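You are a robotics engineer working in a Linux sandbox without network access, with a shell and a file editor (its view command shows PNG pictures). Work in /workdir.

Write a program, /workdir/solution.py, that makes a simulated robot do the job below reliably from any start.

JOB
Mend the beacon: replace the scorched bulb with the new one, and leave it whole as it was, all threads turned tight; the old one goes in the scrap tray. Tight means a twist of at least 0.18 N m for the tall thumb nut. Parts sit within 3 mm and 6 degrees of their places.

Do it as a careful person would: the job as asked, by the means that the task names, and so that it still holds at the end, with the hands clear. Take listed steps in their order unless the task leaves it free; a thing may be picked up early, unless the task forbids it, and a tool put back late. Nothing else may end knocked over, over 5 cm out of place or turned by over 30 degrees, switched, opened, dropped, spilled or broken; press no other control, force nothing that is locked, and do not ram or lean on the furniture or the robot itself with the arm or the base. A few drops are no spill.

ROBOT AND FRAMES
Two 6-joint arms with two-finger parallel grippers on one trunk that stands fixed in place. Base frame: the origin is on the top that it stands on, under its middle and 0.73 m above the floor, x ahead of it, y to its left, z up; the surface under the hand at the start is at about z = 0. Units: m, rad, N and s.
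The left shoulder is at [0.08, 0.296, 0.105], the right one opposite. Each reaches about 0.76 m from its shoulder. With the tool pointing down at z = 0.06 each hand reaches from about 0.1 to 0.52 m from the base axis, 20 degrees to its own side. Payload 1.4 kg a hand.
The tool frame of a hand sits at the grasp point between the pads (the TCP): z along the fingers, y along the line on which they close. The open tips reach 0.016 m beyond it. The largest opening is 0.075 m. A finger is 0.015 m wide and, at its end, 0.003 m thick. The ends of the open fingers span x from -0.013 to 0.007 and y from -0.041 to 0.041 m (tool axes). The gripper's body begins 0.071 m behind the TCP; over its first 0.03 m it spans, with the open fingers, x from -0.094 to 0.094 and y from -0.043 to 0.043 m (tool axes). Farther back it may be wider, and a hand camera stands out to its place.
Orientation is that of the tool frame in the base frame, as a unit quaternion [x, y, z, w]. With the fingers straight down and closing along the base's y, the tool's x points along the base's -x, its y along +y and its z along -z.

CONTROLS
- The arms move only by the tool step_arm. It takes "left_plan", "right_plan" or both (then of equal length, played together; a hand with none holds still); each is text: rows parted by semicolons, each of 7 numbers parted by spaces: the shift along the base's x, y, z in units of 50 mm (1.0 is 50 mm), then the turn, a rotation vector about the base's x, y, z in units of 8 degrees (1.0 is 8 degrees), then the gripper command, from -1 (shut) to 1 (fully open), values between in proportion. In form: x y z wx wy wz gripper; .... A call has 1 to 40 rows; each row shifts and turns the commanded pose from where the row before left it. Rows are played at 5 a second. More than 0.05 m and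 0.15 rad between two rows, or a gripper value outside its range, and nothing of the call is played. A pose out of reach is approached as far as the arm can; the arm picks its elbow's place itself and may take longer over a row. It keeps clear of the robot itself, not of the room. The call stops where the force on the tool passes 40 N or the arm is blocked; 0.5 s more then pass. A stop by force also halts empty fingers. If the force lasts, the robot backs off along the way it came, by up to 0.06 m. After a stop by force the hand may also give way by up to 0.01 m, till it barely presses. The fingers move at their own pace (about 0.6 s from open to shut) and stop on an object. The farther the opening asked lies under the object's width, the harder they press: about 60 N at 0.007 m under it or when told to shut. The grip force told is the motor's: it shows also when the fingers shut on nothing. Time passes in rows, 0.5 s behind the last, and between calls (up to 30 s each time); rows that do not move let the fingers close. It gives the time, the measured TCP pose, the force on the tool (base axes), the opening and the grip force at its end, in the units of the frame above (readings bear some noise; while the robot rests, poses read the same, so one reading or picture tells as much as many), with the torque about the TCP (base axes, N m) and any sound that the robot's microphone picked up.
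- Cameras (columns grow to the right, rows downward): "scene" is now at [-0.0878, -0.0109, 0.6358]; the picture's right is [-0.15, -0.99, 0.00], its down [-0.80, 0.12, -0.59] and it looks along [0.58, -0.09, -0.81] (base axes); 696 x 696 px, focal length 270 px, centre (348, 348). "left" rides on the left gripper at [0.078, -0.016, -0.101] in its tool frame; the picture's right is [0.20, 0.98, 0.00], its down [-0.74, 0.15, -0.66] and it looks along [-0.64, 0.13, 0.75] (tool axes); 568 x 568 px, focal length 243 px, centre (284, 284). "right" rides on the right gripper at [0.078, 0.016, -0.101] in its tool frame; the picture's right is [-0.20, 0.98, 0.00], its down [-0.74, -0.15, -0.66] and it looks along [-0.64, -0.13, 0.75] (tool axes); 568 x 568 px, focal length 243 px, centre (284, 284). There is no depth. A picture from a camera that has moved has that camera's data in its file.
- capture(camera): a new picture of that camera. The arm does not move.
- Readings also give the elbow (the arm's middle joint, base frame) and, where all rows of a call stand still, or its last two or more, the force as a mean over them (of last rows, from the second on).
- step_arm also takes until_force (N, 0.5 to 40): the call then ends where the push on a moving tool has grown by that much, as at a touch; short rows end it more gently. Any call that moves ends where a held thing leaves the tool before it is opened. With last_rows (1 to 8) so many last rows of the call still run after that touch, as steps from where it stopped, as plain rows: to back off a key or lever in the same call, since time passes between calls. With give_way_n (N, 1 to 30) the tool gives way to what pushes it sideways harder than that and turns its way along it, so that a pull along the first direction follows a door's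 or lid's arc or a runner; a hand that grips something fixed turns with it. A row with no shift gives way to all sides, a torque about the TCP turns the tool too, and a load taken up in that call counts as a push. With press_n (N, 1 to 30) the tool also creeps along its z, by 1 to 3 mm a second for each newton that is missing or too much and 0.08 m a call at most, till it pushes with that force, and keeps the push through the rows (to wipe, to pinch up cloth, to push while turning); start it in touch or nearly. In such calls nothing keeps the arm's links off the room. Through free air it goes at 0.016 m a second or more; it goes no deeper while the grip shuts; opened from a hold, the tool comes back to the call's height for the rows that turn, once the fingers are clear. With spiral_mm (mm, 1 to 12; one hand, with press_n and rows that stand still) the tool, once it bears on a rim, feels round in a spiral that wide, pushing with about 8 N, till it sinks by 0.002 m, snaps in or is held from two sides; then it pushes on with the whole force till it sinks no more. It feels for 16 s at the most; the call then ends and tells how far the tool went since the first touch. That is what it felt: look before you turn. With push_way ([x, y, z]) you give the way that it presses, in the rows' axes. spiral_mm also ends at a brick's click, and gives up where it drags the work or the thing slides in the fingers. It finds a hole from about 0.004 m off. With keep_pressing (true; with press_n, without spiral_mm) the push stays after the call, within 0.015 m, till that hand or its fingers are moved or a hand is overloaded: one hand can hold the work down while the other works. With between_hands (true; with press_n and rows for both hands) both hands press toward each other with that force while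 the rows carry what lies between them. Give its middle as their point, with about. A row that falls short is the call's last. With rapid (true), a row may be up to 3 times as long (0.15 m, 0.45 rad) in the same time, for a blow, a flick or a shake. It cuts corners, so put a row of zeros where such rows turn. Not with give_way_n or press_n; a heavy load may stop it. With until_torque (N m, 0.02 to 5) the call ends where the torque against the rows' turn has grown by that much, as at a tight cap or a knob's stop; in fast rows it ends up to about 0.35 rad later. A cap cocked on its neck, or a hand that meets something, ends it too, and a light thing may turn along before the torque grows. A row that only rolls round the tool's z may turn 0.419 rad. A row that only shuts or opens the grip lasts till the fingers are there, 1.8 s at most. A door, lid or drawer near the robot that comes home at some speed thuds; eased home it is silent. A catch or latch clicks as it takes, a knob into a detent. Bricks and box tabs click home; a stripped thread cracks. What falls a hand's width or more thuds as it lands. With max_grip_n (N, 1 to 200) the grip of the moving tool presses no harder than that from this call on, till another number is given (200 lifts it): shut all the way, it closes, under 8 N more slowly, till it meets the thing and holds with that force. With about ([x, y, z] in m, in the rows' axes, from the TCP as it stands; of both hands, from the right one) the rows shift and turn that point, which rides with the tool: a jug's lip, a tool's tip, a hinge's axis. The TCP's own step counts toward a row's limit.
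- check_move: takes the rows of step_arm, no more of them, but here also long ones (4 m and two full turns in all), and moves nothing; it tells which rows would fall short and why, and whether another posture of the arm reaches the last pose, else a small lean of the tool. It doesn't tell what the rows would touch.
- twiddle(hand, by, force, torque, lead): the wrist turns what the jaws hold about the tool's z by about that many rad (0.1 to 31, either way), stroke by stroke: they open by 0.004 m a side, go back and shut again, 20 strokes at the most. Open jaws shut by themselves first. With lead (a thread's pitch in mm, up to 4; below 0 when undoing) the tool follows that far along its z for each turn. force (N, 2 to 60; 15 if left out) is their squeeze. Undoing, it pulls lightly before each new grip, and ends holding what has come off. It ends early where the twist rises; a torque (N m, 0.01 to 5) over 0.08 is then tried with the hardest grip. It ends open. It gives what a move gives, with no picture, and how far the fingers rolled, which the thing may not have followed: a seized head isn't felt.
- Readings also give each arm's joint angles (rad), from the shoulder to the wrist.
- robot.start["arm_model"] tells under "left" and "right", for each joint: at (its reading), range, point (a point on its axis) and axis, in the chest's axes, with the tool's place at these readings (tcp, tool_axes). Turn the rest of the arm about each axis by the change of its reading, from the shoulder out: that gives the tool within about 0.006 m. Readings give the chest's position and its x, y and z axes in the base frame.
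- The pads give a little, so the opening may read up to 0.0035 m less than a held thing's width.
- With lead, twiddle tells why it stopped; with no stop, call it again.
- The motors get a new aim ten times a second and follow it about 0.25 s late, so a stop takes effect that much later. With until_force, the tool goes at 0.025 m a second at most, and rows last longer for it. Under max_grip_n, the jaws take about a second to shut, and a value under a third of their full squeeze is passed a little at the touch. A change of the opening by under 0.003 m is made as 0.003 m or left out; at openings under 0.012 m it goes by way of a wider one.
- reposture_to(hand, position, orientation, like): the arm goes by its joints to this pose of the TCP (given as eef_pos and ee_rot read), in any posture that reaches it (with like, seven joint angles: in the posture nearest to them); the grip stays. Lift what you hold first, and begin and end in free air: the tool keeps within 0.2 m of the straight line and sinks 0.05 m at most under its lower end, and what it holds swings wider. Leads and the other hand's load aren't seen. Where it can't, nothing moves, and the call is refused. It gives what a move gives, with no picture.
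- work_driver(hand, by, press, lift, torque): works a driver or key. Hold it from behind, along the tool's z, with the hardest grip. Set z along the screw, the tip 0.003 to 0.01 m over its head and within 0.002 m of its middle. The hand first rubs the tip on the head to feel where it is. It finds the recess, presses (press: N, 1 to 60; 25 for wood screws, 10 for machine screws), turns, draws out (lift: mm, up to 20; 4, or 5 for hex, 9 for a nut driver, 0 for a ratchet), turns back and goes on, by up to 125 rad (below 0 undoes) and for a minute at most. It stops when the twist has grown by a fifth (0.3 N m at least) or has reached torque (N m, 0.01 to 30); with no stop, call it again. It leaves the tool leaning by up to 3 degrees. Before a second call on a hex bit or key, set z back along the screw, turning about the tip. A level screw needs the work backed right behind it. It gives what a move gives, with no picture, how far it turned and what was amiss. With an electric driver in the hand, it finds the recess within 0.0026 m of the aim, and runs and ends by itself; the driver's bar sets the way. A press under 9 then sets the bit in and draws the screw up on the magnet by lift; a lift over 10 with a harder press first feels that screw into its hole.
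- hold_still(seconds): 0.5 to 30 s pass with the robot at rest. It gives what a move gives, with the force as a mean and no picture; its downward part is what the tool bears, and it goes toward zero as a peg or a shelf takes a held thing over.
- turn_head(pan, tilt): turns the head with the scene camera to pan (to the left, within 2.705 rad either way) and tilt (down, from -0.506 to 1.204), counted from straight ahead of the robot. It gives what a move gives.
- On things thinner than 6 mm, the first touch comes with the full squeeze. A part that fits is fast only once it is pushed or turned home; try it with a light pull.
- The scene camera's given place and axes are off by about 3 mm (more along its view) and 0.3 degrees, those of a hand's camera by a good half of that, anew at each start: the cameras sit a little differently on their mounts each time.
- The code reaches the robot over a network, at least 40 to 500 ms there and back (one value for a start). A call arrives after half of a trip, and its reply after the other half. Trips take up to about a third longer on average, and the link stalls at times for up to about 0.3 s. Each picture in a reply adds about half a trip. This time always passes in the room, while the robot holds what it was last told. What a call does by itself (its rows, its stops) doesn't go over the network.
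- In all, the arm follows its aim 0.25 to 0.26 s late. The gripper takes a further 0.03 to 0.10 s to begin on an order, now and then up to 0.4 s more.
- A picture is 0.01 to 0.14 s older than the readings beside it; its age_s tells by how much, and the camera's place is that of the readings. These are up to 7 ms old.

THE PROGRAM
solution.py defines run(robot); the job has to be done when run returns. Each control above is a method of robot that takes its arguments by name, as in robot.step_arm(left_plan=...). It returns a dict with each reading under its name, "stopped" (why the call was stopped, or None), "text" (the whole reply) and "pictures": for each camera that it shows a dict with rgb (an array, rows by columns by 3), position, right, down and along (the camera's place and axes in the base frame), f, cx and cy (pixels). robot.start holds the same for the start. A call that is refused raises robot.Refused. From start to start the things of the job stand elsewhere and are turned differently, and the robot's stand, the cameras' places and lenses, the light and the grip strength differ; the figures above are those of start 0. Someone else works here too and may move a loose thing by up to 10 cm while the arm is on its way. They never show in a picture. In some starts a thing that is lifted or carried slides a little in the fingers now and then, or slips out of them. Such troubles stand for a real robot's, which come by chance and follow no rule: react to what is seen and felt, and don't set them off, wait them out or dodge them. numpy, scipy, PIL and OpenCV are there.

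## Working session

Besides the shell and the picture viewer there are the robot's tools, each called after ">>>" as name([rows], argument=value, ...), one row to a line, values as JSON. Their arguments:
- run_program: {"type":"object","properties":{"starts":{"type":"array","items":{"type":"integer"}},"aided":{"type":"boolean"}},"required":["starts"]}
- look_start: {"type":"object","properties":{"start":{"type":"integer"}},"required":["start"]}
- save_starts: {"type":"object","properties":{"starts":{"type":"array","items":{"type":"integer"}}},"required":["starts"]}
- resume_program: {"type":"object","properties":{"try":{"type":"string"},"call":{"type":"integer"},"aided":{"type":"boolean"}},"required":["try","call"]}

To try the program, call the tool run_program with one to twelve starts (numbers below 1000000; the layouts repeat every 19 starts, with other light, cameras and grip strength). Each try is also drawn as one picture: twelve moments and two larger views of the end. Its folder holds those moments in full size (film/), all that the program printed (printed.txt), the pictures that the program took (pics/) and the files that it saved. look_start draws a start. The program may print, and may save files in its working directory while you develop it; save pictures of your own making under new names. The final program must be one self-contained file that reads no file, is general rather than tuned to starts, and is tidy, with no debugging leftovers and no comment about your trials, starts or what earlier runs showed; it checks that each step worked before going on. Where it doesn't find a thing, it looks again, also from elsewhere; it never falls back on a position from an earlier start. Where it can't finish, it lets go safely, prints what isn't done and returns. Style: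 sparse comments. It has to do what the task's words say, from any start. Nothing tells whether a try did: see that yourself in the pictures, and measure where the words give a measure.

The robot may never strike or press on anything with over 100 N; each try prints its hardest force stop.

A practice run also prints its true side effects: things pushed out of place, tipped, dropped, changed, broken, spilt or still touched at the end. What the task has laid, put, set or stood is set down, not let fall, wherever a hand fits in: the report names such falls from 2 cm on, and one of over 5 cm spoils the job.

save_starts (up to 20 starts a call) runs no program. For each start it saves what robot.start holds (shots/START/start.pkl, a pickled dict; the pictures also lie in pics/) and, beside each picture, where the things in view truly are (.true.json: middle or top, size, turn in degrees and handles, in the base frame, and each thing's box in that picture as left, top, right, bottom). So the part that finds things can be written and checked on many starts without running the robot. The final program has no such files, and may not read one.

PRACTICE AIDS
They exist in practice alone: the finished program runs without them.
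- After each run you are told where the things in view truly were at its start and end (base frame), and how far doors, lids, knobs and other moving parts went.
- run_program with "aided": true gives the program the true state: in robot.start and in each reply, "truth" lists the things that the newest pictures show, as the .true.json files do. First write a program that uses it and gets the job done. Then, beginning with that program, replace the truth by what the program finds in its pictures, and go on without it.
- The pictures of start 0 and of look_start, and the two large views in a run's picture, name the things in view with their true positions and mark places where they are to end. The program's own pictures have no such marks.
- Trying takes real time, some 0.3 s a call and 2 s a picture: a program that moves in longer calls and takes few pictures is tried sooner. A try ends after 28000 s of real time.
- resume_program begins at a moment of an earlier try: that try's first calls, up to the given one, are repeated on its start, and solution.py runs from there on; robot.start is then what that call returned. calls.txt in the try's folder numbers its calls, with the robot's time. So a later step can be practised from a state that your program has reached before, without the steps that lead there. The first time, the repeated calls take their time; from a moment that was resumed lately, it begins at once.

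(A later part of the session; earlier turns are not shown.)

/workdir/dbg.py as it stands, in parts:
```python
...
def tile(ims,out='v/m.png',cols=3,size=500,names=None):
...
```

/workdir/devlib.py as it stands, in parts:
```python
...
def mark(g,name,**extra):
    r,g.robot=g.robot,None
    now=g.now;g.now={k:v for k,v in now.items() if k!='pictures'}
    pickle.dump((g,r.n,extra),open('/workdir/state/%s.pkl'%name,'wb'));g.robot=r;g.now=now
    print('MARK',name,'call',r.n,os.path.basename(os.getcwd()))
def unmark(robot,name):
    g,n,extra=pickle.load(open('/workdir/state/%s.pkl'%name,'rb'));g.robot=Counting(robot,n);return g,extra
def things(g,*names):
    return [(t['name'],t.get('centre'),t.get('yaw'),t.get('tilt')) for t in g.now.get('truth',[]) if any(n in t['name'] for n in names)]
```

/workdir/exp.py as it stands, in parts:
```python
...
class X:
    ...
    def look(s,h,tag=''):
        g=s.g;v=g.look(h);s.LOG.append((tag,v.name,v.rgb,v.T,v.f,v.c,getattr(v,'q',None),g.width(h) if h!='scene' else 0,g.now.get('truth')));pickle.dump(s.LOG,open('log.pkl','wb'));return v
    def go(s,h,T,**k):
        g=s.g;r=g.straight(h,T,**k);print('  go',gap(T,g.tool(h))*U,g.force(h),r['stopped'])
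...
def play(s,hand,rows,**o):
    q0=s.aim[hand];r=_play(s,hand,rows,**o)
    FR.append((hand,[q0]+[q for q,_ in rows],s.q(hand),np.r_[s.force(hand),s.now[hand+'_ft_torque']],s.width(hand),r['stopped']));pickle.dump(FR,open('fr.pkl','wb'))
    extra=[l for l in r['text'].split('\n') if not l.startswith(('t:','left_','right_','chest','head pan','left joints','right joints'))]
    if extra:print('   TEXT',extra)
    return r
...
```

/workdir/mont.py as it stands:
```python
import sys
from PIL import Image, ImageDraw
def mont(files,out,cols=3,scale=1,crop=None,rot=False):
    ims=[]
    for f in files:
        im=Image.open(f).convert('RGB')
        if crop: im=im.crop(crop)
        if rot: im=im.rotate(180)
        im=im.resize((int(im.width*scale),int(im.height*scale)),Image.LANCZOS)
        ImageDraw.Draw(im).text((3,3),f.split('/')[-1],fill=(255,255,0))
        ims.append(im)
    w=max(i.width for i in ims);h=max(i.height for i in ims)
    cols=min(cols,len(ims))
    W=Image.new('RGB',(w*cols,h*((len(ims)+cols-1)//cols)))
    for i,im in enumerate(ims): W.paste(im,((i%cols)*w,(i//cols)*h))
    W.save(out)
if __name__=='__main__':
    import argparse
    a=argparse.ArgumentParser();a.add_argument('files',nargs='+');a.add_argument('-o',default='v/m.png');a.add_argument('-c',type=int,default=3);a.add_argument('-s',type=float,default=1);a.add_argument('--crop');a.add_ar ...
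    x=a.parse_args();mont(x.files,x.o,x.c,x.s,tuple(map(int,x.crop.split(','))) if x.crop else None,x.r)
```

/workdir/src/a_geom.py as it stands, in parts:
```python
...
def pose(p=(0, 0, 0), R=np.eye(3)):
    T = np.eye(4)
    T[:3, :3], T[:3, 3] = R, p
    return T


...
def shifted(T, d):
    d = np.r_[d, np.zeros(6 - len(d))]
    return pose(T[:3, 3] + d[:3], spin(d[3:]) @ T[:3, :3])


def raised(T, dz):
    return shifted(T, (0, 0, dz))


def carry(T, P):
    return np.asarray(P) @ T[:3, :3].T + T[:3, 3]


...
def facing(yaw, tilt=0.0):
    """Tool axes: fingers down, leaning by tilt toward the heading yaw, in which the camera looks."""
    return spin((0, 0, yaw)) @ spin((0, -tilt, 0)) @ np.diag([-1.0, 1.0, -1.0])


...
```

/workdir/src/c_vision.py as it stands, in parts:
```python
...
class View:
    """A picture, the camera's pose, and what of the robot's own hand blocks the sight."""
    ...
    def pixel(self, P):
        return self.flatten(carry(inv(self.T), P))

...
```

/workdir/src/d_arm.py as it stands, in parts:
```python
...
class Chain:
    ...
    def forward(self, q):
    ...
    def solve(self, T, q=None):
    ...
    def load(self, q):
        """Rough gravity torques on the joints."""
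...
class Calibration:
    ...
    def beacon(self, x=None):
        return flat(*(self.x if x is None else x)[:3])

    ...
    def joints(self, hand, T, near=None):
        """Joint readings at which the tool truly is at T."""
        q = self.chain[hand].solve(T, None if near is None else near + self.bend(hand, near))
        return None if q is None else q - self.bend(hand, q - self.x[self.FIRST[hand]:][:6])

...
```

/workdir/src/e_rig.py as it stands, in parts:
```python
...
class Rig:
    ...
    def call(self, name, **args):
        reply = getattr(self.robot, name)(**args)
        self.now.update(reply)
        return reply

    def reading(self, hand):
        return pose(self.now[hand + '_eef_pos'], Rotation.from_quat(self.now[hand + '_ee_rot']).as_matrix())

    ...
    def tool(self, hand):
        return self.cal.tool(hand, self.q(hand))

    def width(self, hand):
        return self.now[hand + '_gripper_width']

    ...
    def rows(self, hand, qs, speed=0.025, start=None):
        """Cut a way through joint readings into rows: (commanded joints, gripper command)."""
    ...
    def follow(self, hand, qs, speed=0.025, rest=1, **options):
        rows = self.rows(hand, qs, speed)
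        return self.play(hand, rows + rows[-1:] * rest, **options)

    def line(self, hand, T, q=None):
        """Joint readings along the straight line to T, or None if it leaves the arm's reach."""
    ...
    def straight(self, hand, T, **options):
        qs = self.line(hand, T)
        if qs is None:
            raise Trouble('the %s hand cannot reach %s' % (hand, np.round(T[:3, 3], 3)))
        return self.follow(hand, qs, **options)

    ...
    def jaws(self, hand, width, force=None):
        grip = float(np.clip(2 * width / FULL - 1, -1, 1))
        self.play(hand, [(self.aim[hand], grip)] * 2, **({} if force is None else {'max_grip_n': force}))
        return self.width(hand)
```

```bash
cd /workdir; cat runs/015_start2/printed.txt | cut -c1-300 | head -26
```

```text
  go [-0.49 -1.2  -2.15 -0.31  0.07  0.03] [1.9 3.  1. ] None
  go [ 0.3  -0.23  3.4   0.01 -0.28  0.04] [-0.5 -0.8  1.1] None
[('scorched bulb', [0.24, 0.01, 0.054], -90.0, 1)]
3 [-0.69 -0.33 -4.98 -0.25 -0.29  0.24] [-0.4   0.5   0.6  -0.05  0.02 -0.01] k [  60.62   17.28  -29.09  -14.33  -57.18 -185.08] [ 0.19 -0.53  0.27 -0.08  0.09 -0.01]
[('scorched bulb', [0.24, 0.01, 0.05], -90.0, 0)]
6 [-0.5  -0.43 -5.79 -0.15 -0.23  0.14] [ 0.6   0.4   4.   -0.01  0.01 -0.01] k [  -66.2     60.57 -1369.81     1.15   -49.26   -19.72] [ 0.11 -1.3   0.04  0.31 -0.05  0.01]
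[('scorched bulb', [0.24, 0.01, 0.049], -90.0, 0)]
9 [-0.2  -0.64 -6.19 -0.25 -0.29  0.14] [-0.1   1.6   8.8  -0.04  0.    0.  ] k [  181.55    87.87   302.56     2.31 -1127.28  -364.39] [ 0.1  -1.97 -0.42  0.94  0.01 -0.01]
[('scorched bulb', [0.24, 0.01, 0.049], -90.0, 0)]
12 [-0.3  -0.54 -6.39 -0.25 -0.29  0.14] [ 1.6   0.2   9.   -0.01  0.04 -0.02] k [-234.81   65.66  144.72    4.78 -274.37 -164.33] [ 0.12 -2.69 -0.85  1.54 -0.03  0.01]
[('scorched bulb', [0.24, 0.01, 0.049], -90.0, 0)]
15 [-0.2  -0.64 -6.79 -0.25 -0.29  0.04] [ 0.5   1.1  11.9  -0.02  0.    0.02] k [ 37.26  68.52 133.43   4.62  29.19  -8.75] [ 0.09 -3.42 -1.22  2.09 -0.08  0.08]
[('scorched bulb', [0.24, 0.01, 0.049], -90.0, 0)]
18 [-0.4  -0.84 -7.38 -0.3  -0.18  0.14] [ 0.4   0.8  15.2   0.   -0.04  0.02] k [ 24.42  73.26 124.86   6.98   3.68  40.32] [ 0.08 -4.1  -1.61  2.69 -0.18 -0.02]
[('scorched bulb', [0.24, 0.01, 0.049], -90.0, 0)]
   TEXT ['heard: snap']
21 [-0.6  -0.54 -8.69 -0.3  -0.18  0.14] [-0.7  -1.1  15.5  -0.12  0.06  0.02] k [ 19.72  61.56  85.9   19.07  10.64 -64.39] [ 0.13 -4.75 -1.89  3.07 -0.22  0.02]
[('scorched bulb', [0.24, 0.01, 0.048], -90.0, 0)]
24 [ -0.51  -0.65 -10.99  -0.62   0.17   0.24] [-1.6  -2.1  17.2  -0.14 -0.01 -0.01] k [113.61  65.17  64.81  20.75   2.92  -4.98] [ 0.06 -4.97 -2.53  3.83 -0.41 -0.15]
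[('scorched bulb', [0.24, 0.01, 0.048], -90.0, 0)]
   TEXT ['heard: pop', 'stops so far: 1, the hardest at 40 N', 'stopped in row 3 (right hand): the force on the tool passed its limit at 40 N (the readings are from after the stop); the commanded pose is now the measured one']
27 [ -1.9   -0.44 -13.29  -0.73   0.37   0.39] [1.8  1.4  1.5  0.01 0.05 0.02] k [-79.62   5.91  18.73  -6.    -9.1   19.01] [ 0.21 -5.56 -2.66  4.18 -0.58 -0.15]
[('scorched bulb', [0.24, 0.01, 0.048], -90.0, 0)]
   TEXT ['stops so far: 1, the hardest at 40 N']
MARK i call 508 015_start2
   TEXT ['stops so far: 1, the hardest at 40 N']
```

```bash
cd /workdir; cat >> exp.py <<'EOF'
KP=np.array([80,80,80,10,10,10.]);FF=np.radians([.25,.35,.4,-.35,.25,.3])
def resync(g,h):
    R=g.reading(h);g.call('reposture_to',hand=h,position=list(R[:3,3]),orientation=list(Rotation.from_matrix(R[:3,:3]).as_quat()));g.aim[h]=g.chain[h].solve(R,g.q(h));g.lead[h]*=0
def settle2(g,h,T,n=3):
    for k in range(n):
        qs=g.line(h,T);rows=g.rows(h,qs);q,gr=rows[-1]
        g.play(h,rows+[(q+a*(-1)**i*FF,gr) for i,a in enumerate(np.linspace(2,0,7)) for _ in (0,1)]);e=gap(T,g.tool(h))
        if norm(e[:2])<.0005 and abs(e[2])<.0012:break
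        g.lead[h]=g.lead[h]+(qs[-1]-g.q(h))*(1 if k==0 else .6)
    return k,e*U
def forced(g,h,T,w):
    q=g.cal.joints(h,T,g.q(h));return q+g.chain[h].forward(q)[1].T@np.r_[w,np.zeros(6-len(w))]/KP
EOF
cat > solution.py <<'EOF'
import sys; sys.path.insert(0,'/workdir')
from exp import *
def run(robot):
    g,_=unmark(robot,'c');cal=g.cal;h='right';B=cal.beacon();c=B[:3,3];x=X(g);go=x.go
    resync(g,h)
    a0,a1=np.radians([-65,15])
    def nut():
        g.look('scene');return [(t[1],t[2],t[3]) for t in things(g,'tall') if t[1][1]<0]
    N=carry(B,(STUD,0,.067));T=pose(N,facing(a1));print(nut(),g.tool(h)[:3,3]*1e3)
    for d in ((0,1.5),(2,0),(0,-3),(0,0)):
        S=shifted(T,np.r_[d,0]/1e3);print('OFF',d,settle2(g,h,raised(S,.014)),nut())
        go(h,raised(S,.005),speed=.003);print(nut())
        g.follow(h,[forced(g,h,raised(S,.005),[0,0,-5])],rest=2);print(gap(T,g.tool(h))*U,nut())
        if d!=(0,0):go(h,raised(S,.02),speed=.004)
    mark(g,'j')
    z=.006
    for i in range(34):
        z=max(0,z-.00022)
        qs=[forced(g,h,pose(N+(0,0,z),facing(a)),[0,0,-3 if i<3 else 0]) for a in np.linspace(a1,a0,12)[1:]]
        r=g.follow(h,qs,rest=0,until_torque=.2);print(i,gap(T,g.tool(h))*U,g.now[h+'_ft_torque'],r['t'],nut() if i<4 or i>22 else '')
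        if r['stopped']:break
        g.jaws(h,.036);g.straight(h,pose(N+(0,0,z),facing(a1)));g.jaws(h,0,30)
    mark(g,'k')
EOF
```

```text
(no output)
```

>>> resume_program(try="008_start2", call=225, aided=true)

```text
start 2: the program ran to its end; ended at 721 s after 151 calls; force stops 0; side effects: beacon nut2 is still touched; picture: runs/016_start2/film.png
truly, at the start (base frame, m): red lens middle [0.24, 0.01, 0.055], turned -90.0 degrees; wire guard middle [0.24, 0.01, 0.067], turned -90.0 degrees; new bulb middle [0.161, -0.125, 0.01], turned -11.0 degrees; tall thumb nut middle [0.24, 0.074, 0.049], turned -90.0 degrees; tall thumb nut middle [0.24, -0.054, 0.049], turned -90.0 degrees; scrap tray inside top [0.35, -0.19, 0.004], turned -90.0 degrees; standby battery middle [0.34, 0.405, 0.029], turned -90.0 degrees; scrap tray middle [0.35, -0.19, 0.013], turned -90.0 degrees; standby battery middle [0.34, 0.465, 0.029], turned -90.0 degrees; red clamp bar middle [0.225, 0.425, 0.005], turned -90.0 degrees; clear fuse cover middle [0.135, 0.43, 0.015], turned -90.0 degrees; leaflet middle [0.516, -0.007, 0.133], turned -89.0 degrees; brass thumb nut middle [0.135, 0.53, 0.009], turned 90.0 degrees; brass thumb nut middle [0.135, 0.59, 0.009], turned 90.0 degrees; leaflet middle [0.529, 0.7, 0.133], turned -90.0 degrees
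truly, at the end (base frame, m): red lens middle [0.24, 0.01, 0.055], turned -90.0 degrees; wire guard middle [0.24, 0.01, 0.067], turned -90.0 degrees; new bulb middle [0.161, -0.125, 0.01], turned -11.0 degrees; tall thumb nut middle [0.24, 0.074, 0.049], turned -90.0 degrees; tall thumb nut middle [0.24, -0.054, 0.049], turned -53.0 degrees; scrap tray inside top [0.35, -0.19, 0.004], turned -90.0 degrees; scrap tray middle [0.35, -0.19, 0.013], turned -90.0 degrees; standby battery middle [0.34, 0.405, 0.029], turned -90.0 degrees; red clamp bar middle [0.225, 0.425, 0.005], turned -90.0 degrees; clear fuse cover middle [0.135, 0.43, 0.015], turned -90.0 degrees; standby battery middle [0.34, 0.465, 0.029], turned -90.0 degrees; leaflet middle [0.516, -0.007, 0.133], turned -89.0 degrees
  -0.36 -79.4 ] [-0.14, 0.11, 0.05] 451.4 [([0.24, -0.054, 0.055], -110.0, 0)]
1 [ -0.13  -1.41   6.88  -0.66  -0.33 -79.15] [-0.02, -0.2, 0.08] 462.2 [([0.24, -0.054, 0.054], 171.0, 0)]
2 [  0.46  -2.2    7.79  -0.65  -0.32 -79.31] [-0.01, -0.23, 0.07] 473.2 [([0.24, -0.054, 0.054], 93.0, 0)]
3 [  0.56  -1.6    7.98  -0.54  -0.19 -79.15] [-0.02, -0.28, 0.08] 483.4 [([0.24, -0.054, 0.054], 13.0, 0)]
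4 [  0.36  -1.7    7.57  -0.53  -0.31 -79.31] [-0.12, 0.02, 0.09] 494.1 
5 [  0.16  -1.69   7.69  -0.55  -0.06 -79.31] [-0.02, 0.07, 0.08] 504.1 
6 [  0.36  -1.99   6.88  -0.54  -0.19 -79.47] [0.01, -0.26, 0.08] 513.6 
7 [  0.36  -1.5    7.47  -0.42  -0.18 -79.22] [-0.01, -0.07, 0.09] 523.1 
8 [  0.86  -2.28   6.87  -0.29  -0.16 -79.41] [-0.14, -0.08, 0.08] 532.9 
9 [  0.65  -1.78   6.18  -0.55  -0.06 -79.57] [0.03, -0.37, 0.07] 542.8 
10 [  1.05  -2.49   6.58  -0.43  -0.05 -79.31] [-0.04, -0.2, 0.03] 552.3 
11 [  0.46  -2.11   5.99  -0.67  -0.19 -78.99] [0.02, -0.03, 0.09] 561.5 
12 [  0.66  -1.98   6.06  -0.19   0.1  -79.32] [-0.12, -0.09, 0.1] 571.5 
13 [  0.76  -1.89   6.27  -0.33   0.22 -79.16] [0.08, -0.22, 0.04] 581.3 
14 [  0.16  -2.18   5.76  -0.07   0.11 -79.32] [-0.11, -0.01, 0.12] 591.0 
15 [  0.46  -1.69   5.67  -0.32   0.09 -79.16] [-0.09, -0.16, 0.08] 600.5 
16 [  0.96  -2.7    4.98  -0.54  -0.18 -79.22] [-0.18, -0.16, 0.09] 610.4 
17 [  0.26  -1.59   5.36  -0.31  -0.04 -79.31] [0.08, -0.23, 0.11] 620.1 
18 [  1.15  -2.58   4.17  -0.43  -0.05 -79.47] [0.06, -0.15, 0.02] 630.3 
19 [  0.07  -1.38   4.96  -0.2    0.22 -79.32] [0.0, -0.3, 0.11] 640.0 
20 [  0.27  -2.     3.97  -0.43  -0.05 -79.15] [0.21, -0.27, 0.11] 649.9 
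21 [  0.45  -1.95   3.85  -0.08   0.23 -79.82] [-0.15, 0.07, 0.05] 660.0 
22 [  0.66  -2.18   3.55  -0.08   0.24 -79.22] [-0.02, -0.15, 0.1] 669.3 
23 [ -0.04  -1.56   3.95  -0.08   0.23 -79.73] [-0.07, 0.04, 0.09] 679.8 [([0.24, -0.054, 0.05], -122.0, 0)]
24 [  0.27  -1.68   3.45  -0.19   0.1  -79.32] [0.16, -0.23, 0.08] 690.0 [([0.24, -0.054, 0.049], 160.0, 0)]
25 [  0.27  -1.88   3.24  -0.06  -0.02 -79.31] [-0.04, -0.15, 0.08] 700.1 [([0.24, -0.054, 0.049], 80.0, 0)]
26 [  0.36  -1.69   3.27  -0.45   0.2  -79.22] [0.11, -0.35, 0.06] 710.2 [([0.24, -0.054, 0.049], 2.0, 0)]
   TEXT ['stopped in row 9 (right hand): the torque grew by the amount asked; the commanded pose is now the measured one']
27 [  0.96  -1.85   2.99   0.17  -0.4  -54.34] [-0.12, 0.31, -0.17] 720.6 [([0.24, -0.054, 0.049], -53.0, 0)]
MARK k call 376 016_start2
```

```bash
cd /workdir; cat runs/016_start2/printed.txt | cut -c1-300 | head -36
```

```text
[([0.239, -0.053, 0.076], -32.0, 0)] [239.36 -53.26  88.6 ]
OFF (0, 1.5) (1, array([-0.1 ,  0.  ,  0.02,  0.05, -0.03, -0.24])) [([0.239, -0.052, 0.068], -31.0, 1)]
  go [ 1.3   1.29  2.94  0.43 -0.35 -0.23] [-0.4  0.2  0.5] None
[([0.241, -0.05, 0.063], -31.0, 1)]
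[ 1.1   2.49  5.06  0.08 -0.38 -0.12] [([0.241, -0.051, 0.06], -31.0, 1)]
  go [ 0.81  1.   -1.99 -0.06 -0.04 -0.12] [ 1.3  1.4 -0.5] None
OFF (2, 0) (2, array([-0.49,  0.11,  1.33,  0.07, -0.14,  0.11])) [([0.241, -0.053, 0.07], -31.0, 1)]
  go [ 0.9   1.3   3.66  0.31 -0.23  0.11] [-1.1  0.1  1. ] None
[([0.242, -0.052, 0.063], -31.0, 1)]
[ 2.51  0.4   5.19 -0.04 -0.26  0.23] [([0.242, -0.053, 0.06], -31.0, 1)]
  go [ 0.81  0.9  -1.47 -0.3   0.06  0.23] [-0.2 -1.1 -0.6] None
OFF (0, -3) (1, array([ 0.19, -0.37,  0.3 ,  0.06,  0.09, -0.01])) [([0.24, -0.057, 0.068], -31.0, 0)]
  go [-0.01 -0.37  2.98  0.19 -0.13 -0.  ] [0.3 0.3 0.5] None
[([0.24, -0.057, 0.062], -31.0, 1)]
[ 0.39 -3.58  5.27  0.09 -0.26 -0.  ] [([0.24, -0.057, 0.06], -31.0, 1)]
  go [ 0.1  -0.37 -0.27 -0.18  0.18  0.22] [-2.4 -2.3 -1.5] None
OFF (0, 0) (0, array([ 0.21, -0.28,  0.44,  0.17, -0.02,  0.11])) [([0.239, -0.053, 0.069], -31.0, 1)]
  go [ 0.51  0.11  3.1   0.42 -0.23  0.11] [-0.3  0.1  0.3] None
[([0.24, -0.053, 0.062], -31.0, 1)]
[ 0.4  -1.1   0.25 -0.52 -0.08  0.12] [([0.24, -0.054, 0.055], -31.0, 0)]
MARK j call 258 016_start2
0 [ -0.04  -1.3    0.47  -1.03  -0.36 -79.4 ] [-0.14, 0.11, 0.05] 451.4 [([0.24, -0.054, 0.055], -110.0, 0)]
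1 [ -0.13  -1.41   6.88  -0.66  -0.33 -79.15] [-0.02, -0.2, 0.08] 462.2 [([0.24, -0.054, 0.054], 171.0, 0)]
2 [  0.46  -2.2    7.79  -0.65  -0.32 -79.31] [-0.01, -0.23, 0.07] 473.2 [([0.24, -0.054, 0.054], 93.0, 0)]
3 [  0.56  -1.6    7.98  -0.54  -0.19 -79.15] [-0.02, -0.28, 0.08] 483.4 [([0.24, -0.054, 0.054], 13.0, 0)]
4 [  0.36  -1.7    7.57  -0.53  -0.31 -79.31] [-0.12, 0.02, 0.09] 494.1 
5 [  0.16  -1.69   7.69  -0.55  -0.06 -79.31] [-0.02, 0.07, 0.08] 504.1 
6 [  0.36  -1.99   6.88  -0.54  -0.19 -79.47] [0.01, -0.26, 0.08] 513.6 
7 [  0.36  -1.5    7.47  -0.42  -0.18 -79.22] [-0.01, -0.07, 0.09] 523.1 
8 [  0.86  -2.28   6.87  -0.29  -0.16 -79.41] [-0.14, -0.08, 0.08] 532.9 
9 [  0.65  -1.78   6.18  -0.55  -0.06 -79.57] [0.03, -0.37, 0.07] 542.8 
10 [  1.05  -2.49   6.58  -0.43  -0.05 -79.31] [-0.04, -0.2, 0.03] 552.3 
11 [  0.46  -2.11   5.99  -0.67  -0.19 -78.99] [0.02, -0.03, 0.09] 561.5 
12 [  0.66  -1.98   6.06  -0.19   0.1  -79.32] [-0.12, -0.09, 0.1] 571.5 
13 [  0.76  -1.89   6.27  -0.33   0.22 -79.16] [0.08, -0.22, 0.04] 581.3 
14 [  0.16  -2.18   5.76  -0.07   0.11 -79.32] [-0.11, -0.01, 0.12] 591.0 
```

```bash
cd /workdir; cat > solution.py <<'EOF'
import sys; sys.path.insert(0,'/workdir')
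from exp import *
def run(robot):
    g,_=unmark(robot,'k');cal=g.cal;h='right';B=cal.beacon();c=B[:3,3];x=X(g);go=x.go
    g.lead[h]*=0;g.aim[h]=g.q(h)
    def nut():
        g.look('scene');return [(t[1],t[2],t[3]) for t in things(g,'tall') if t[1][1]<0]
    T0=g.tool(h)
    def turn(a,pic=False):
        T=shifted(T0,[0,0,0,0,0,np.radians(a)]);g.follow(h,g.line(h,T),rest=2)
        print(a,gap(T0,g.tool(h))[5]*57.3,g.now[h+'_ft_torque'][2],'lag',((g.aim[h]-g.q(h))*KP)[5].round(3),g.width(h),g.now[h+'_gripper_force'],nut() if pic else '')
    for a in (2,4,6,9,12,16,20,25,30):turn(a,a in(12,30))
    for a in (25,20,16,12,8,4,0,-3,-6,-9,-12):turn(a,a in(0,-12))
    g.jaws(h,0,60)
    for a in (-15,-18,-21,-24,-27):turn(a,a==-27)
    g.jaws(h,.036);T0=shifted(T0,[0,0,0,0,0,.9]);g.straight(h,T0);g.jaws(h,0,200)
    for a in range(-4,-70,-4):turn(a,a%16==0)
EOF
```

```text
(no output)
```

>>> resume_program(try="016_start2", call=376, aided=true)

```text
start 2: the program ran to its end; ended at 790 s after 55 calls; force stops 0; side effects: beacon nut2 is still touched; picture: runs/017_start2/film.png
truly, at the start (base frame, m): red lens middle [0.24, 0.01, 0.055], turned -90.0 degrees; wire guard middle [0.24, 0.01, 0.067], turned -90.0 degrees; new bulb middle [0.161, -0.125, 0.01], turned -11.0 degrees; tall thumb nut middle [0.24, 0.074, 0.049], turned -90.0 degrees; tall thumb nut middle [0.24, -0.054, 0.049], turned -90.0 degrees; scrap tray inside top [0.35, -0.19, 0.004], turned -90.0 degrees; standby battery middle [0.34, 0.405, 0.029], turned -90.0 degrees; scrap tray middle [0.35, -0.19, 0.013], turned -90.0 degrees; standby battery middle [0.34, 0.465, 0.029], turned -90.0 degrees; red clamp bar middle [0.225, 0.425, 0.005], turned -90.0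 degrees; clear fuse cover middle [0.135, 0.43, 0.015], turned -90.0 degrees; leaflet middle [0.516, -0.007, 0.133], turned -89.0 degrees; brass thumb nut middle [0.135, 0.53, 0.009], turned 90.0 degrees; brass thumb nut middle [0.135, 0.59, 0.009], turned 90.0 degrees; leaflet middle [0.529, 0.7, 0.133], turned -90.0 degrees
truly, at the end (base frame, m): red lens middle [0.24, 0.01, 0.055], turned -90.0 degrees; wire guard middle [0.24, 0.01, 0.067], turned -90.0 degrees; new bulb middle [0.161, -0.125, 0.01], turned -11.0 degrees; tall thumb nut middle [0.24, 0.074, 0.049], turned -90.0 degrees; tall thumb nut middle [0.24, -0.054, 0.049], turned -87.0 degrees; scrap tray inside top [0.35, -0.19, 0.004], turned -90.0 degrees; scrap tray middle [0.35, -0.19, 0.013], turned -90.0 degrees; standby battery middle [0.34, 0.405, 0.029], turned -90.0 degrees; red clamp bar middle [0.225, 0.425, 0.005], turned -90.0 degrees; clear fuse cover middle [0.135, 0.43, 0.015], turned -90.0 degrees; standby battery middle [0.34, 0.465, 0.029], turned -90.0 degrees; leaflet middle [0.516, -0.007, 0.133], turned -89.0 degrees
2 1.2340676926541283 -0.15 lag -0.131 0.0246 25.8 
4 3.5530824917938286 -0.15 lag -0.058 0.0246 25.6 
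6 5.25638797605802 -0.15 lag -0.104 0.0246 26.0 
9 8.625623457607587 -0.11 lag -0.019 0.0246 26.1 
12 11.381222439260416 -0.12 lag -0.091 0.0246 26.2 [([0.24, -0.054, 0.049], -43.0, 0)]
16 15.663291553825164 -0.1 lag -0.046 0.0246 25.5 
20 19.30365062249816 -0.14 lag -0.095 0.0246 26.0 
25 24.429083448345583 -0.12 lag -0.077 0.0246 26.2 
30 29.648596464742468 -0.09 lag -0.048 0.0246 25.9 [([0.24, -0.054, 0.049], -25.0, 0)]
25 26.523245431582858 0.11 lag 0.265 0.0246 25.7 
20 21.984140284336274 0.12 lag 0.309 0.0246 26.2 
16 18.140250462588938 0.09 lag 0.364 0.0246 25.9 
12 13.889622528745171 0.12 lag 0.313 0.0246 26.1 
8 10.190690369052627 0.11 lag 0.364 0.0246 26.1 
4 6.45715077618097 0.16 lag 0.41 0.0246 25.8 
0 2.6852752773889335 0.17 lag 0.457 0.0246 26.6 [([0.24, -0.054, 0.049], -50.0, 0)]
-3 -0.2518107679181514 0.24 lag 0.462 0.0246 26.3 
-6 -3.232836175897719 0.21 lag 0.476 0.0246 25.7 
-9 -5.850695209875968 0.26 lag 0.533 0.0246 26.1 
-12 -8.926501559323913 0.27 lag 0.541 0.0246 26.6 [([0.24, -0.054, 0.049], -60.0, 0)]
-15 -12.003438880595263 0.25 lag 0.536 0.0243 52.7 
-18 -14.363590490966796 0.33 lag 0.655 0.0243 52.9 
-21 -17.13653276817966 0.36 lag 0.686 0.0243 52.5 
-24 -20.068806195447213 0.43 lag 0.729 0.0243 53.4 
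-27 -22.99514864615132 0.51 lag 0.727 0.0246 53.0 [([0.24, -0.054, 0.049], -74.0, 0)]
-4 -1.0268765106976723 0.26 lag 0.457 0.0249 53.9 
-8 -5.037813986105696 0.25 lag 0.439 0.0246 54.2 
-12 -9.166822375462505 0.23 lag 0.435 0.0243 54.1 
-16 -12.0340454333341 0.39 lag 0.618 0.0243 53.9 [([0.24, -0.054, 0.049], -75.0, 0)]
-20 -15.356635258618159 0.52 lag 0.699 0.0243 54.2 
-24 -18.81227399306977 0.51 lag 0.801 0.0243 53.9 
-28 -22.381897502012926 0.6 lag 0.865 0.0243 54.1 
-32 -26.43238498586831 0.62 lag 0.838 0.0246 53.9 [([0.24, -0.054, 0.049], -83.0, 0)]
-36 -30.751464220044014 0.53 lag 0.805 0.0249 53.9 
-40 -35.68014634953691 0.54 lag 0.686 0.0249 53.7 
-44 -40.073769249062764 0.41 lag 0.595 0.0249 53.9 
-48 -45.22291717268893 0.32 lag 0.426 0.0246 53.3 [([0.24, -0.054, 0.049], -85.0, 0)]
-52 -49.0984493713935 0.27 lag 0.448 0.0246 54.0 
-56 -52.440009916447686 0.35 lag 0.597 0.0243 54.6 
-60 -55.523206938701485 0.51 lag 0.756 0.0243 54.2 
-64 -59.31571533147148 0.67 lag 0.804 0.0246 53.9 [([0.24, -0.054, 0.049], -86.0, 0)]
-68 -63.570704582904526 0.5 lag 0.749 0.0249 53.8
```

```bash
cd /workdir; cat runs/017_start2/printed.txt | cut -c1-300 | head -24
```

```text
2 1.2340676926541283 -0.15 lag -0.131 0.0246 25.8 
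4 3.5530824917938286 -0.15 lag -0.058 0.0246 25.6 
6 5.25638797605802 -0.15 lag -0.104 0.0246 26.0 
9 8.625623457607587 -0.11 lag -0.019 0.0246 26.1 
12 11.381222439260416 -0.12 lag -0.091 0.0246 26.2 [([0.24, -0.054, 0.049], -43.0, 0)]
16 15.663291553825164 -0.1 lag -0.046 0.0246 25.5 
20 19.30365062249816 -0.14 lag -0.095 0.0246 26.0 
25 24.429083448345583 -0.12 lag -0.077 0.0246 26.2 
30 29.648596464742468 -0.09 lag -0.048 0.0246 25.9 [([0.24, -0.054, 0.049], -25.0, 0)]
25 26.523245431582858 0.11 lag 0.265 0.0246 25.7 
20 21.984140284336274 0.12 lag 0.309 0.0246 26.2 
16 18.140250462588938 0.09 lag 0.364 0.0246 25.9 
12 13.889622528745171 0.12 lag 0.313 0.0246 26.1 
8 10.190690369052627 0.11 lag 0.364 0.0246 26.1 
4 6.45715077618097 0.16 lag 0.41 0.0246 25.8 
0 2.6852752773889335 0.17 lag 0.457 0.0246 26.6 [([0.24, -0.054, 0.049], -50.0, 0)]
-3 -0.2518107679181514 0.24 lag 0.462 0.0246 26.3 
-6 -3.232836175897719 0.21 lag 0.476 0.0246 25.7 
-9 -5.850695209875968 0.26 lag 0.533 0.0246 26.1 
-12 -8.926501559323913 0.27 lag 0.541 0.0246 26.6 [([0.24, -0.054, 0.049], -60.0, 0)]
-15 -12.003438880595263 0.25 lag 0.536 0.0243 52.7 
-18 -14.363590490966796 0.33 lag 0.655 0.0243 52.9 
-21 -17.13653276817966 0.36 lag 0.686 0.0243 52.5 
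-24 -20.068806195447213 0.43 lag 0.729 0.0243 53.4 
```

```bash
cd /workdir; python mont.py shots/{0,3,4,9,12,16}/pics/000_scene.png -o v/m.png -c 3 -s 1.0 --crop 40,100,660,620; python - <<'EOF'
import json
for s in range(19):
    T=json.load(open(f'/workdir/shots/{s}/pics/000_scene.true.json'))['things']
    d={}
    for t in T: d.setdefault(t['name'],[]).append((t.get('centre',[0,0])[:2],t['yaw']))
    print(s,*[d.get(k) for k in('red lens','new bulb','scrap tray','leaflet')])
EOF
```

```text
0 [([0.24, 0.01], -90.0)] [([0.155, 0.144], -122.0)] [([0.29, -0.131], -157.0)] [([0.481, 0.07], -92.0)]
1 [([0.29, 0.01], -90.0)] [([0.205, 0.045], 131.0)] [([0.266, -0.147], 168.0)] [([0.488, 0.026], -91.0), ([0.579, 0.7], -90.0)]
2 [([0.24, 0.01], -90.0)] [([0.161, -0.125], -11.0)] [([0.35, -0.19], -90.0)] [([0.516, -0.007], -89.0), ([0.529, 0.7], -90.0)]
3 [([0.163, 0.106], -45.0)] [([0.29, 0.156], 176.0)] [([0.382, 0.042], -45.0)] [([0.39, 0.268], -47.0)]
4 [([0.163, 0.106], -45.0)] [([0.084, 0.043], 72.0)] [([0.382, 0.042], -45.0)] [([0.351, 0.301], -45.0)]
5 [([0.34, 0.01], -90.0)] [([0.169, 0.005], 11.0)] [([0.45, -0.19], -90.0)] [([0.626, 0.041], -91.0)]
6 [([0.29, 0.01], -90.0)] [([0.235, 0.061], 101.0)] [([0.4, -0.19], -90.0)] [([0.529, 0.112], -77.0)]
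7 [([0.24, -0.04], -90.0)] [([0.111, -0.016], -155.0)] [([0.35, -0.24], -90.0)] [([0.459, 0.06], -85.0), ([0.529, 0.65], -90.0)]
8 [([0.24, 0.01], -90.0)] [([0.331, 0.21], -94.0)] [([0.35, -0.19], -90.0)] [([0.529, 0.01], -90.0), ([0.529, 0.7], -90.0)]
9 [([0.24, 0.01], -90.0)] [([0.134, 0.185], -110.0)] [([0.35, -0.19], -90.0)] [([0.411, 0.138], -95.0)]
10 [([0.24, 0.01], -90.0)] [([0.137, -0.07], 115.0)] [([0.35, -0.19], -90.0)] [([0.516, -0.042], -88.0), ([0.529, 0.7], -90.0)]
11 [([0.34, 0.01], -90.0)] [([0.092, 0.041], 46.0)] [([0.45, -0.19], -90.0)] [([0.614, 0.03], -88.0)]
12 [([0.24, 0.01], -90.0)] [([0.115, -0.052], 66.0)] [([0.35, -0.19], -90.0)] [([0.519, -0.009], -92.0), ([0.529, 0.7], -90.0)]
13 [([0.24, 0.01], -90.0)] [([0.294, 0.186], 130.0)] [([0.35, -0.19], -90.0)] [([0.521, 0.015], -91.0), ([0.529, 0.7], -90.0)]
14 [([0.24, 0.01], -90.0)] [([0.281, 0.209], -10.0)] [([0.35, -0.19], -90.0)] [([0.514, -0.023], -91.0), ([0.529, 0.7], -90.0)]
15 [([0.29, -0.09], -90.0)] [([0.091, 0.104], -23.0)] [([0.4, -0.29], -90.0)] [([0.572, -0.076], -90.0), ([0.579, 0.6], -90.0)]
16 [([0.24, 0.01], -90.0)] [([0.37, -0.015], 175.0)] [([0.35, -0.19], -90.0)] [([0.522, 0.046], -89.0), ([0.529, 0.7], -90.0)]
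17 [([0.34, -0.04], -90.0)] [([0.432, -0.029], 85.0)] [([0.45, -0.24], -90.0)] [([0.617, -0.049], -91.0), ([0.629, 0.65], -90.0)]
18 [([0.24, 0.01], -90.0)] [([0.168, 0.071], 33.0)] [([0.35, -0.19], -90.0)] [([0.429, 0.119], -89.0)]
```

View /workdir/v/m.png

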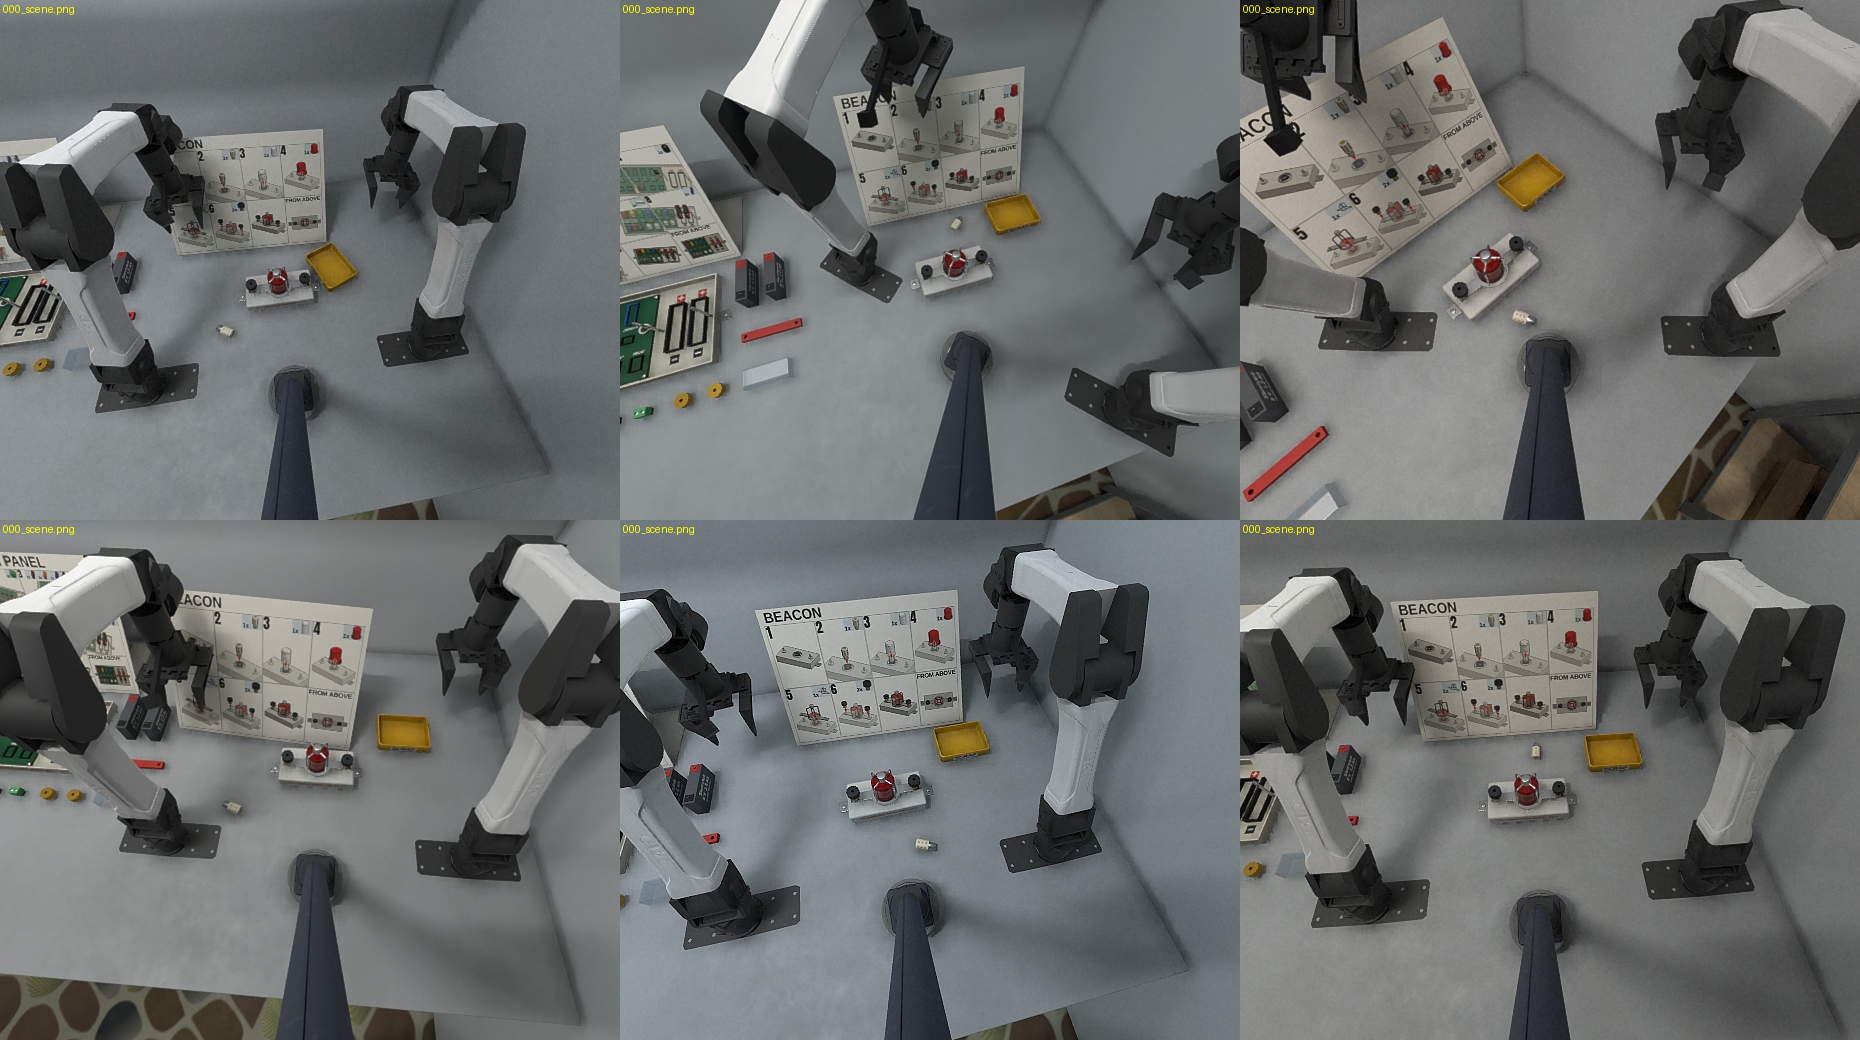

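```bash
cd /workdir; cat > rect.py <<'EOF'
from devlib import *
def rect(v,x0=-.15,x1=.75,y0=-.6,y1=.6,res=.002,z=0):
    X,Y=np.meshgrid(np.arange(x1,x0,-res),np.arange(y1,y0,-res),indexing='ij')
    uv=v.pixel(np.dstack([X,Y,X*0+z])).astype(np.float32)
    im=cv2.remap(v.rgb,uv[...,0],uv[...,1],cv2.INTER_CUBIC)
    for x in np.arange(-.1,x1,.1):
        for y in np.arange(-.5,y1,.1):
            cv2.circle(im,(int((y1-y)/res),int((x1-x)/res)),2 if abs(x)+abs(y)>.01 else 4,(0,255,0),-1)
    return im
if __name__=='__main__':
    ims=[];S=[int(a) for a in sys.argv[1:]]
    for s in S:
        st=pickle.load(open(f'shots/{s}/start.pkl','rb'));v=View(st['pictures']['scene']);im=rect(v)
        for h in HANDS:
            p=st[h+'_eef_pos'];cv2.circle(im,(int((.6-p[1])/.002),int((.75-p[0])/.002)),5,(255,0,0),-1);print(s,h,p,st[h+'_joint angles'])
        ims.append(im)
    tile(ims,cols=3,size=600,names=S)
EOF
python rect.py 3 4 0 15 17 9
```

```text
3 left [0.3071, 0.2972, 0.2929] [0.01, -0.169, 0.0, 1.293, 1.518, 1.571, 0.009]
3 right [0.2948, -0.2442, 0.154] [0.195, 0.073, 0.0, 1.639, 1.454, 1.567, 0.195]
4 left [0.3071, 0.2972, 0.2917] [0.01, -0.166, 0.0, 1.295, 1.52, 1.573, 0.009]
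4 right [0.2981, -0.2437, 0.1273] [0.195, 0.066, 0.0, 1.749, 1.335, 1.567, 0.195]
0 left [0.3869, 0.2208, 0.1269] [0.208, 0.436, 0.0, 1.285, 1.435, 1.566, 0.208]
0 right [0.3937, -0.2969, 0.123] [0.009, 0.449, 0.0, 1.286, 1.44, 1.567, -0.007]
15 left [0.3968, 0.2969, 0.1168] [0.005, 0.44, 0.0, 1.321, 1.395, 1.567, 0.007]
15 right [0.3969, -0.2967, 0.1216] [0.007, 0.452, 0.0, 1.286, 1.429, 1.567, 0.009]
17 left [0.3973, 0.2966, 0.1164] [0.007, 0.438, 0.0, 1.325, 1.389, 1.567, 0.007]
17 right [0.3964, -0.297, 0.1216] [0.007, 0.452, 0.0, 1.288, 1.429, 1.566, 0.007]
9 left [0.3046, 0.2968, 0.1297] [0.009, 0.072, 0.0, 1.733, 1.346, 1.567, 0.009]
9 right [0.3971, -0.2967, 0.1222] [0.007, 0.452, 0.0, 1.283, 1.431, 1.566, 0.009]
```

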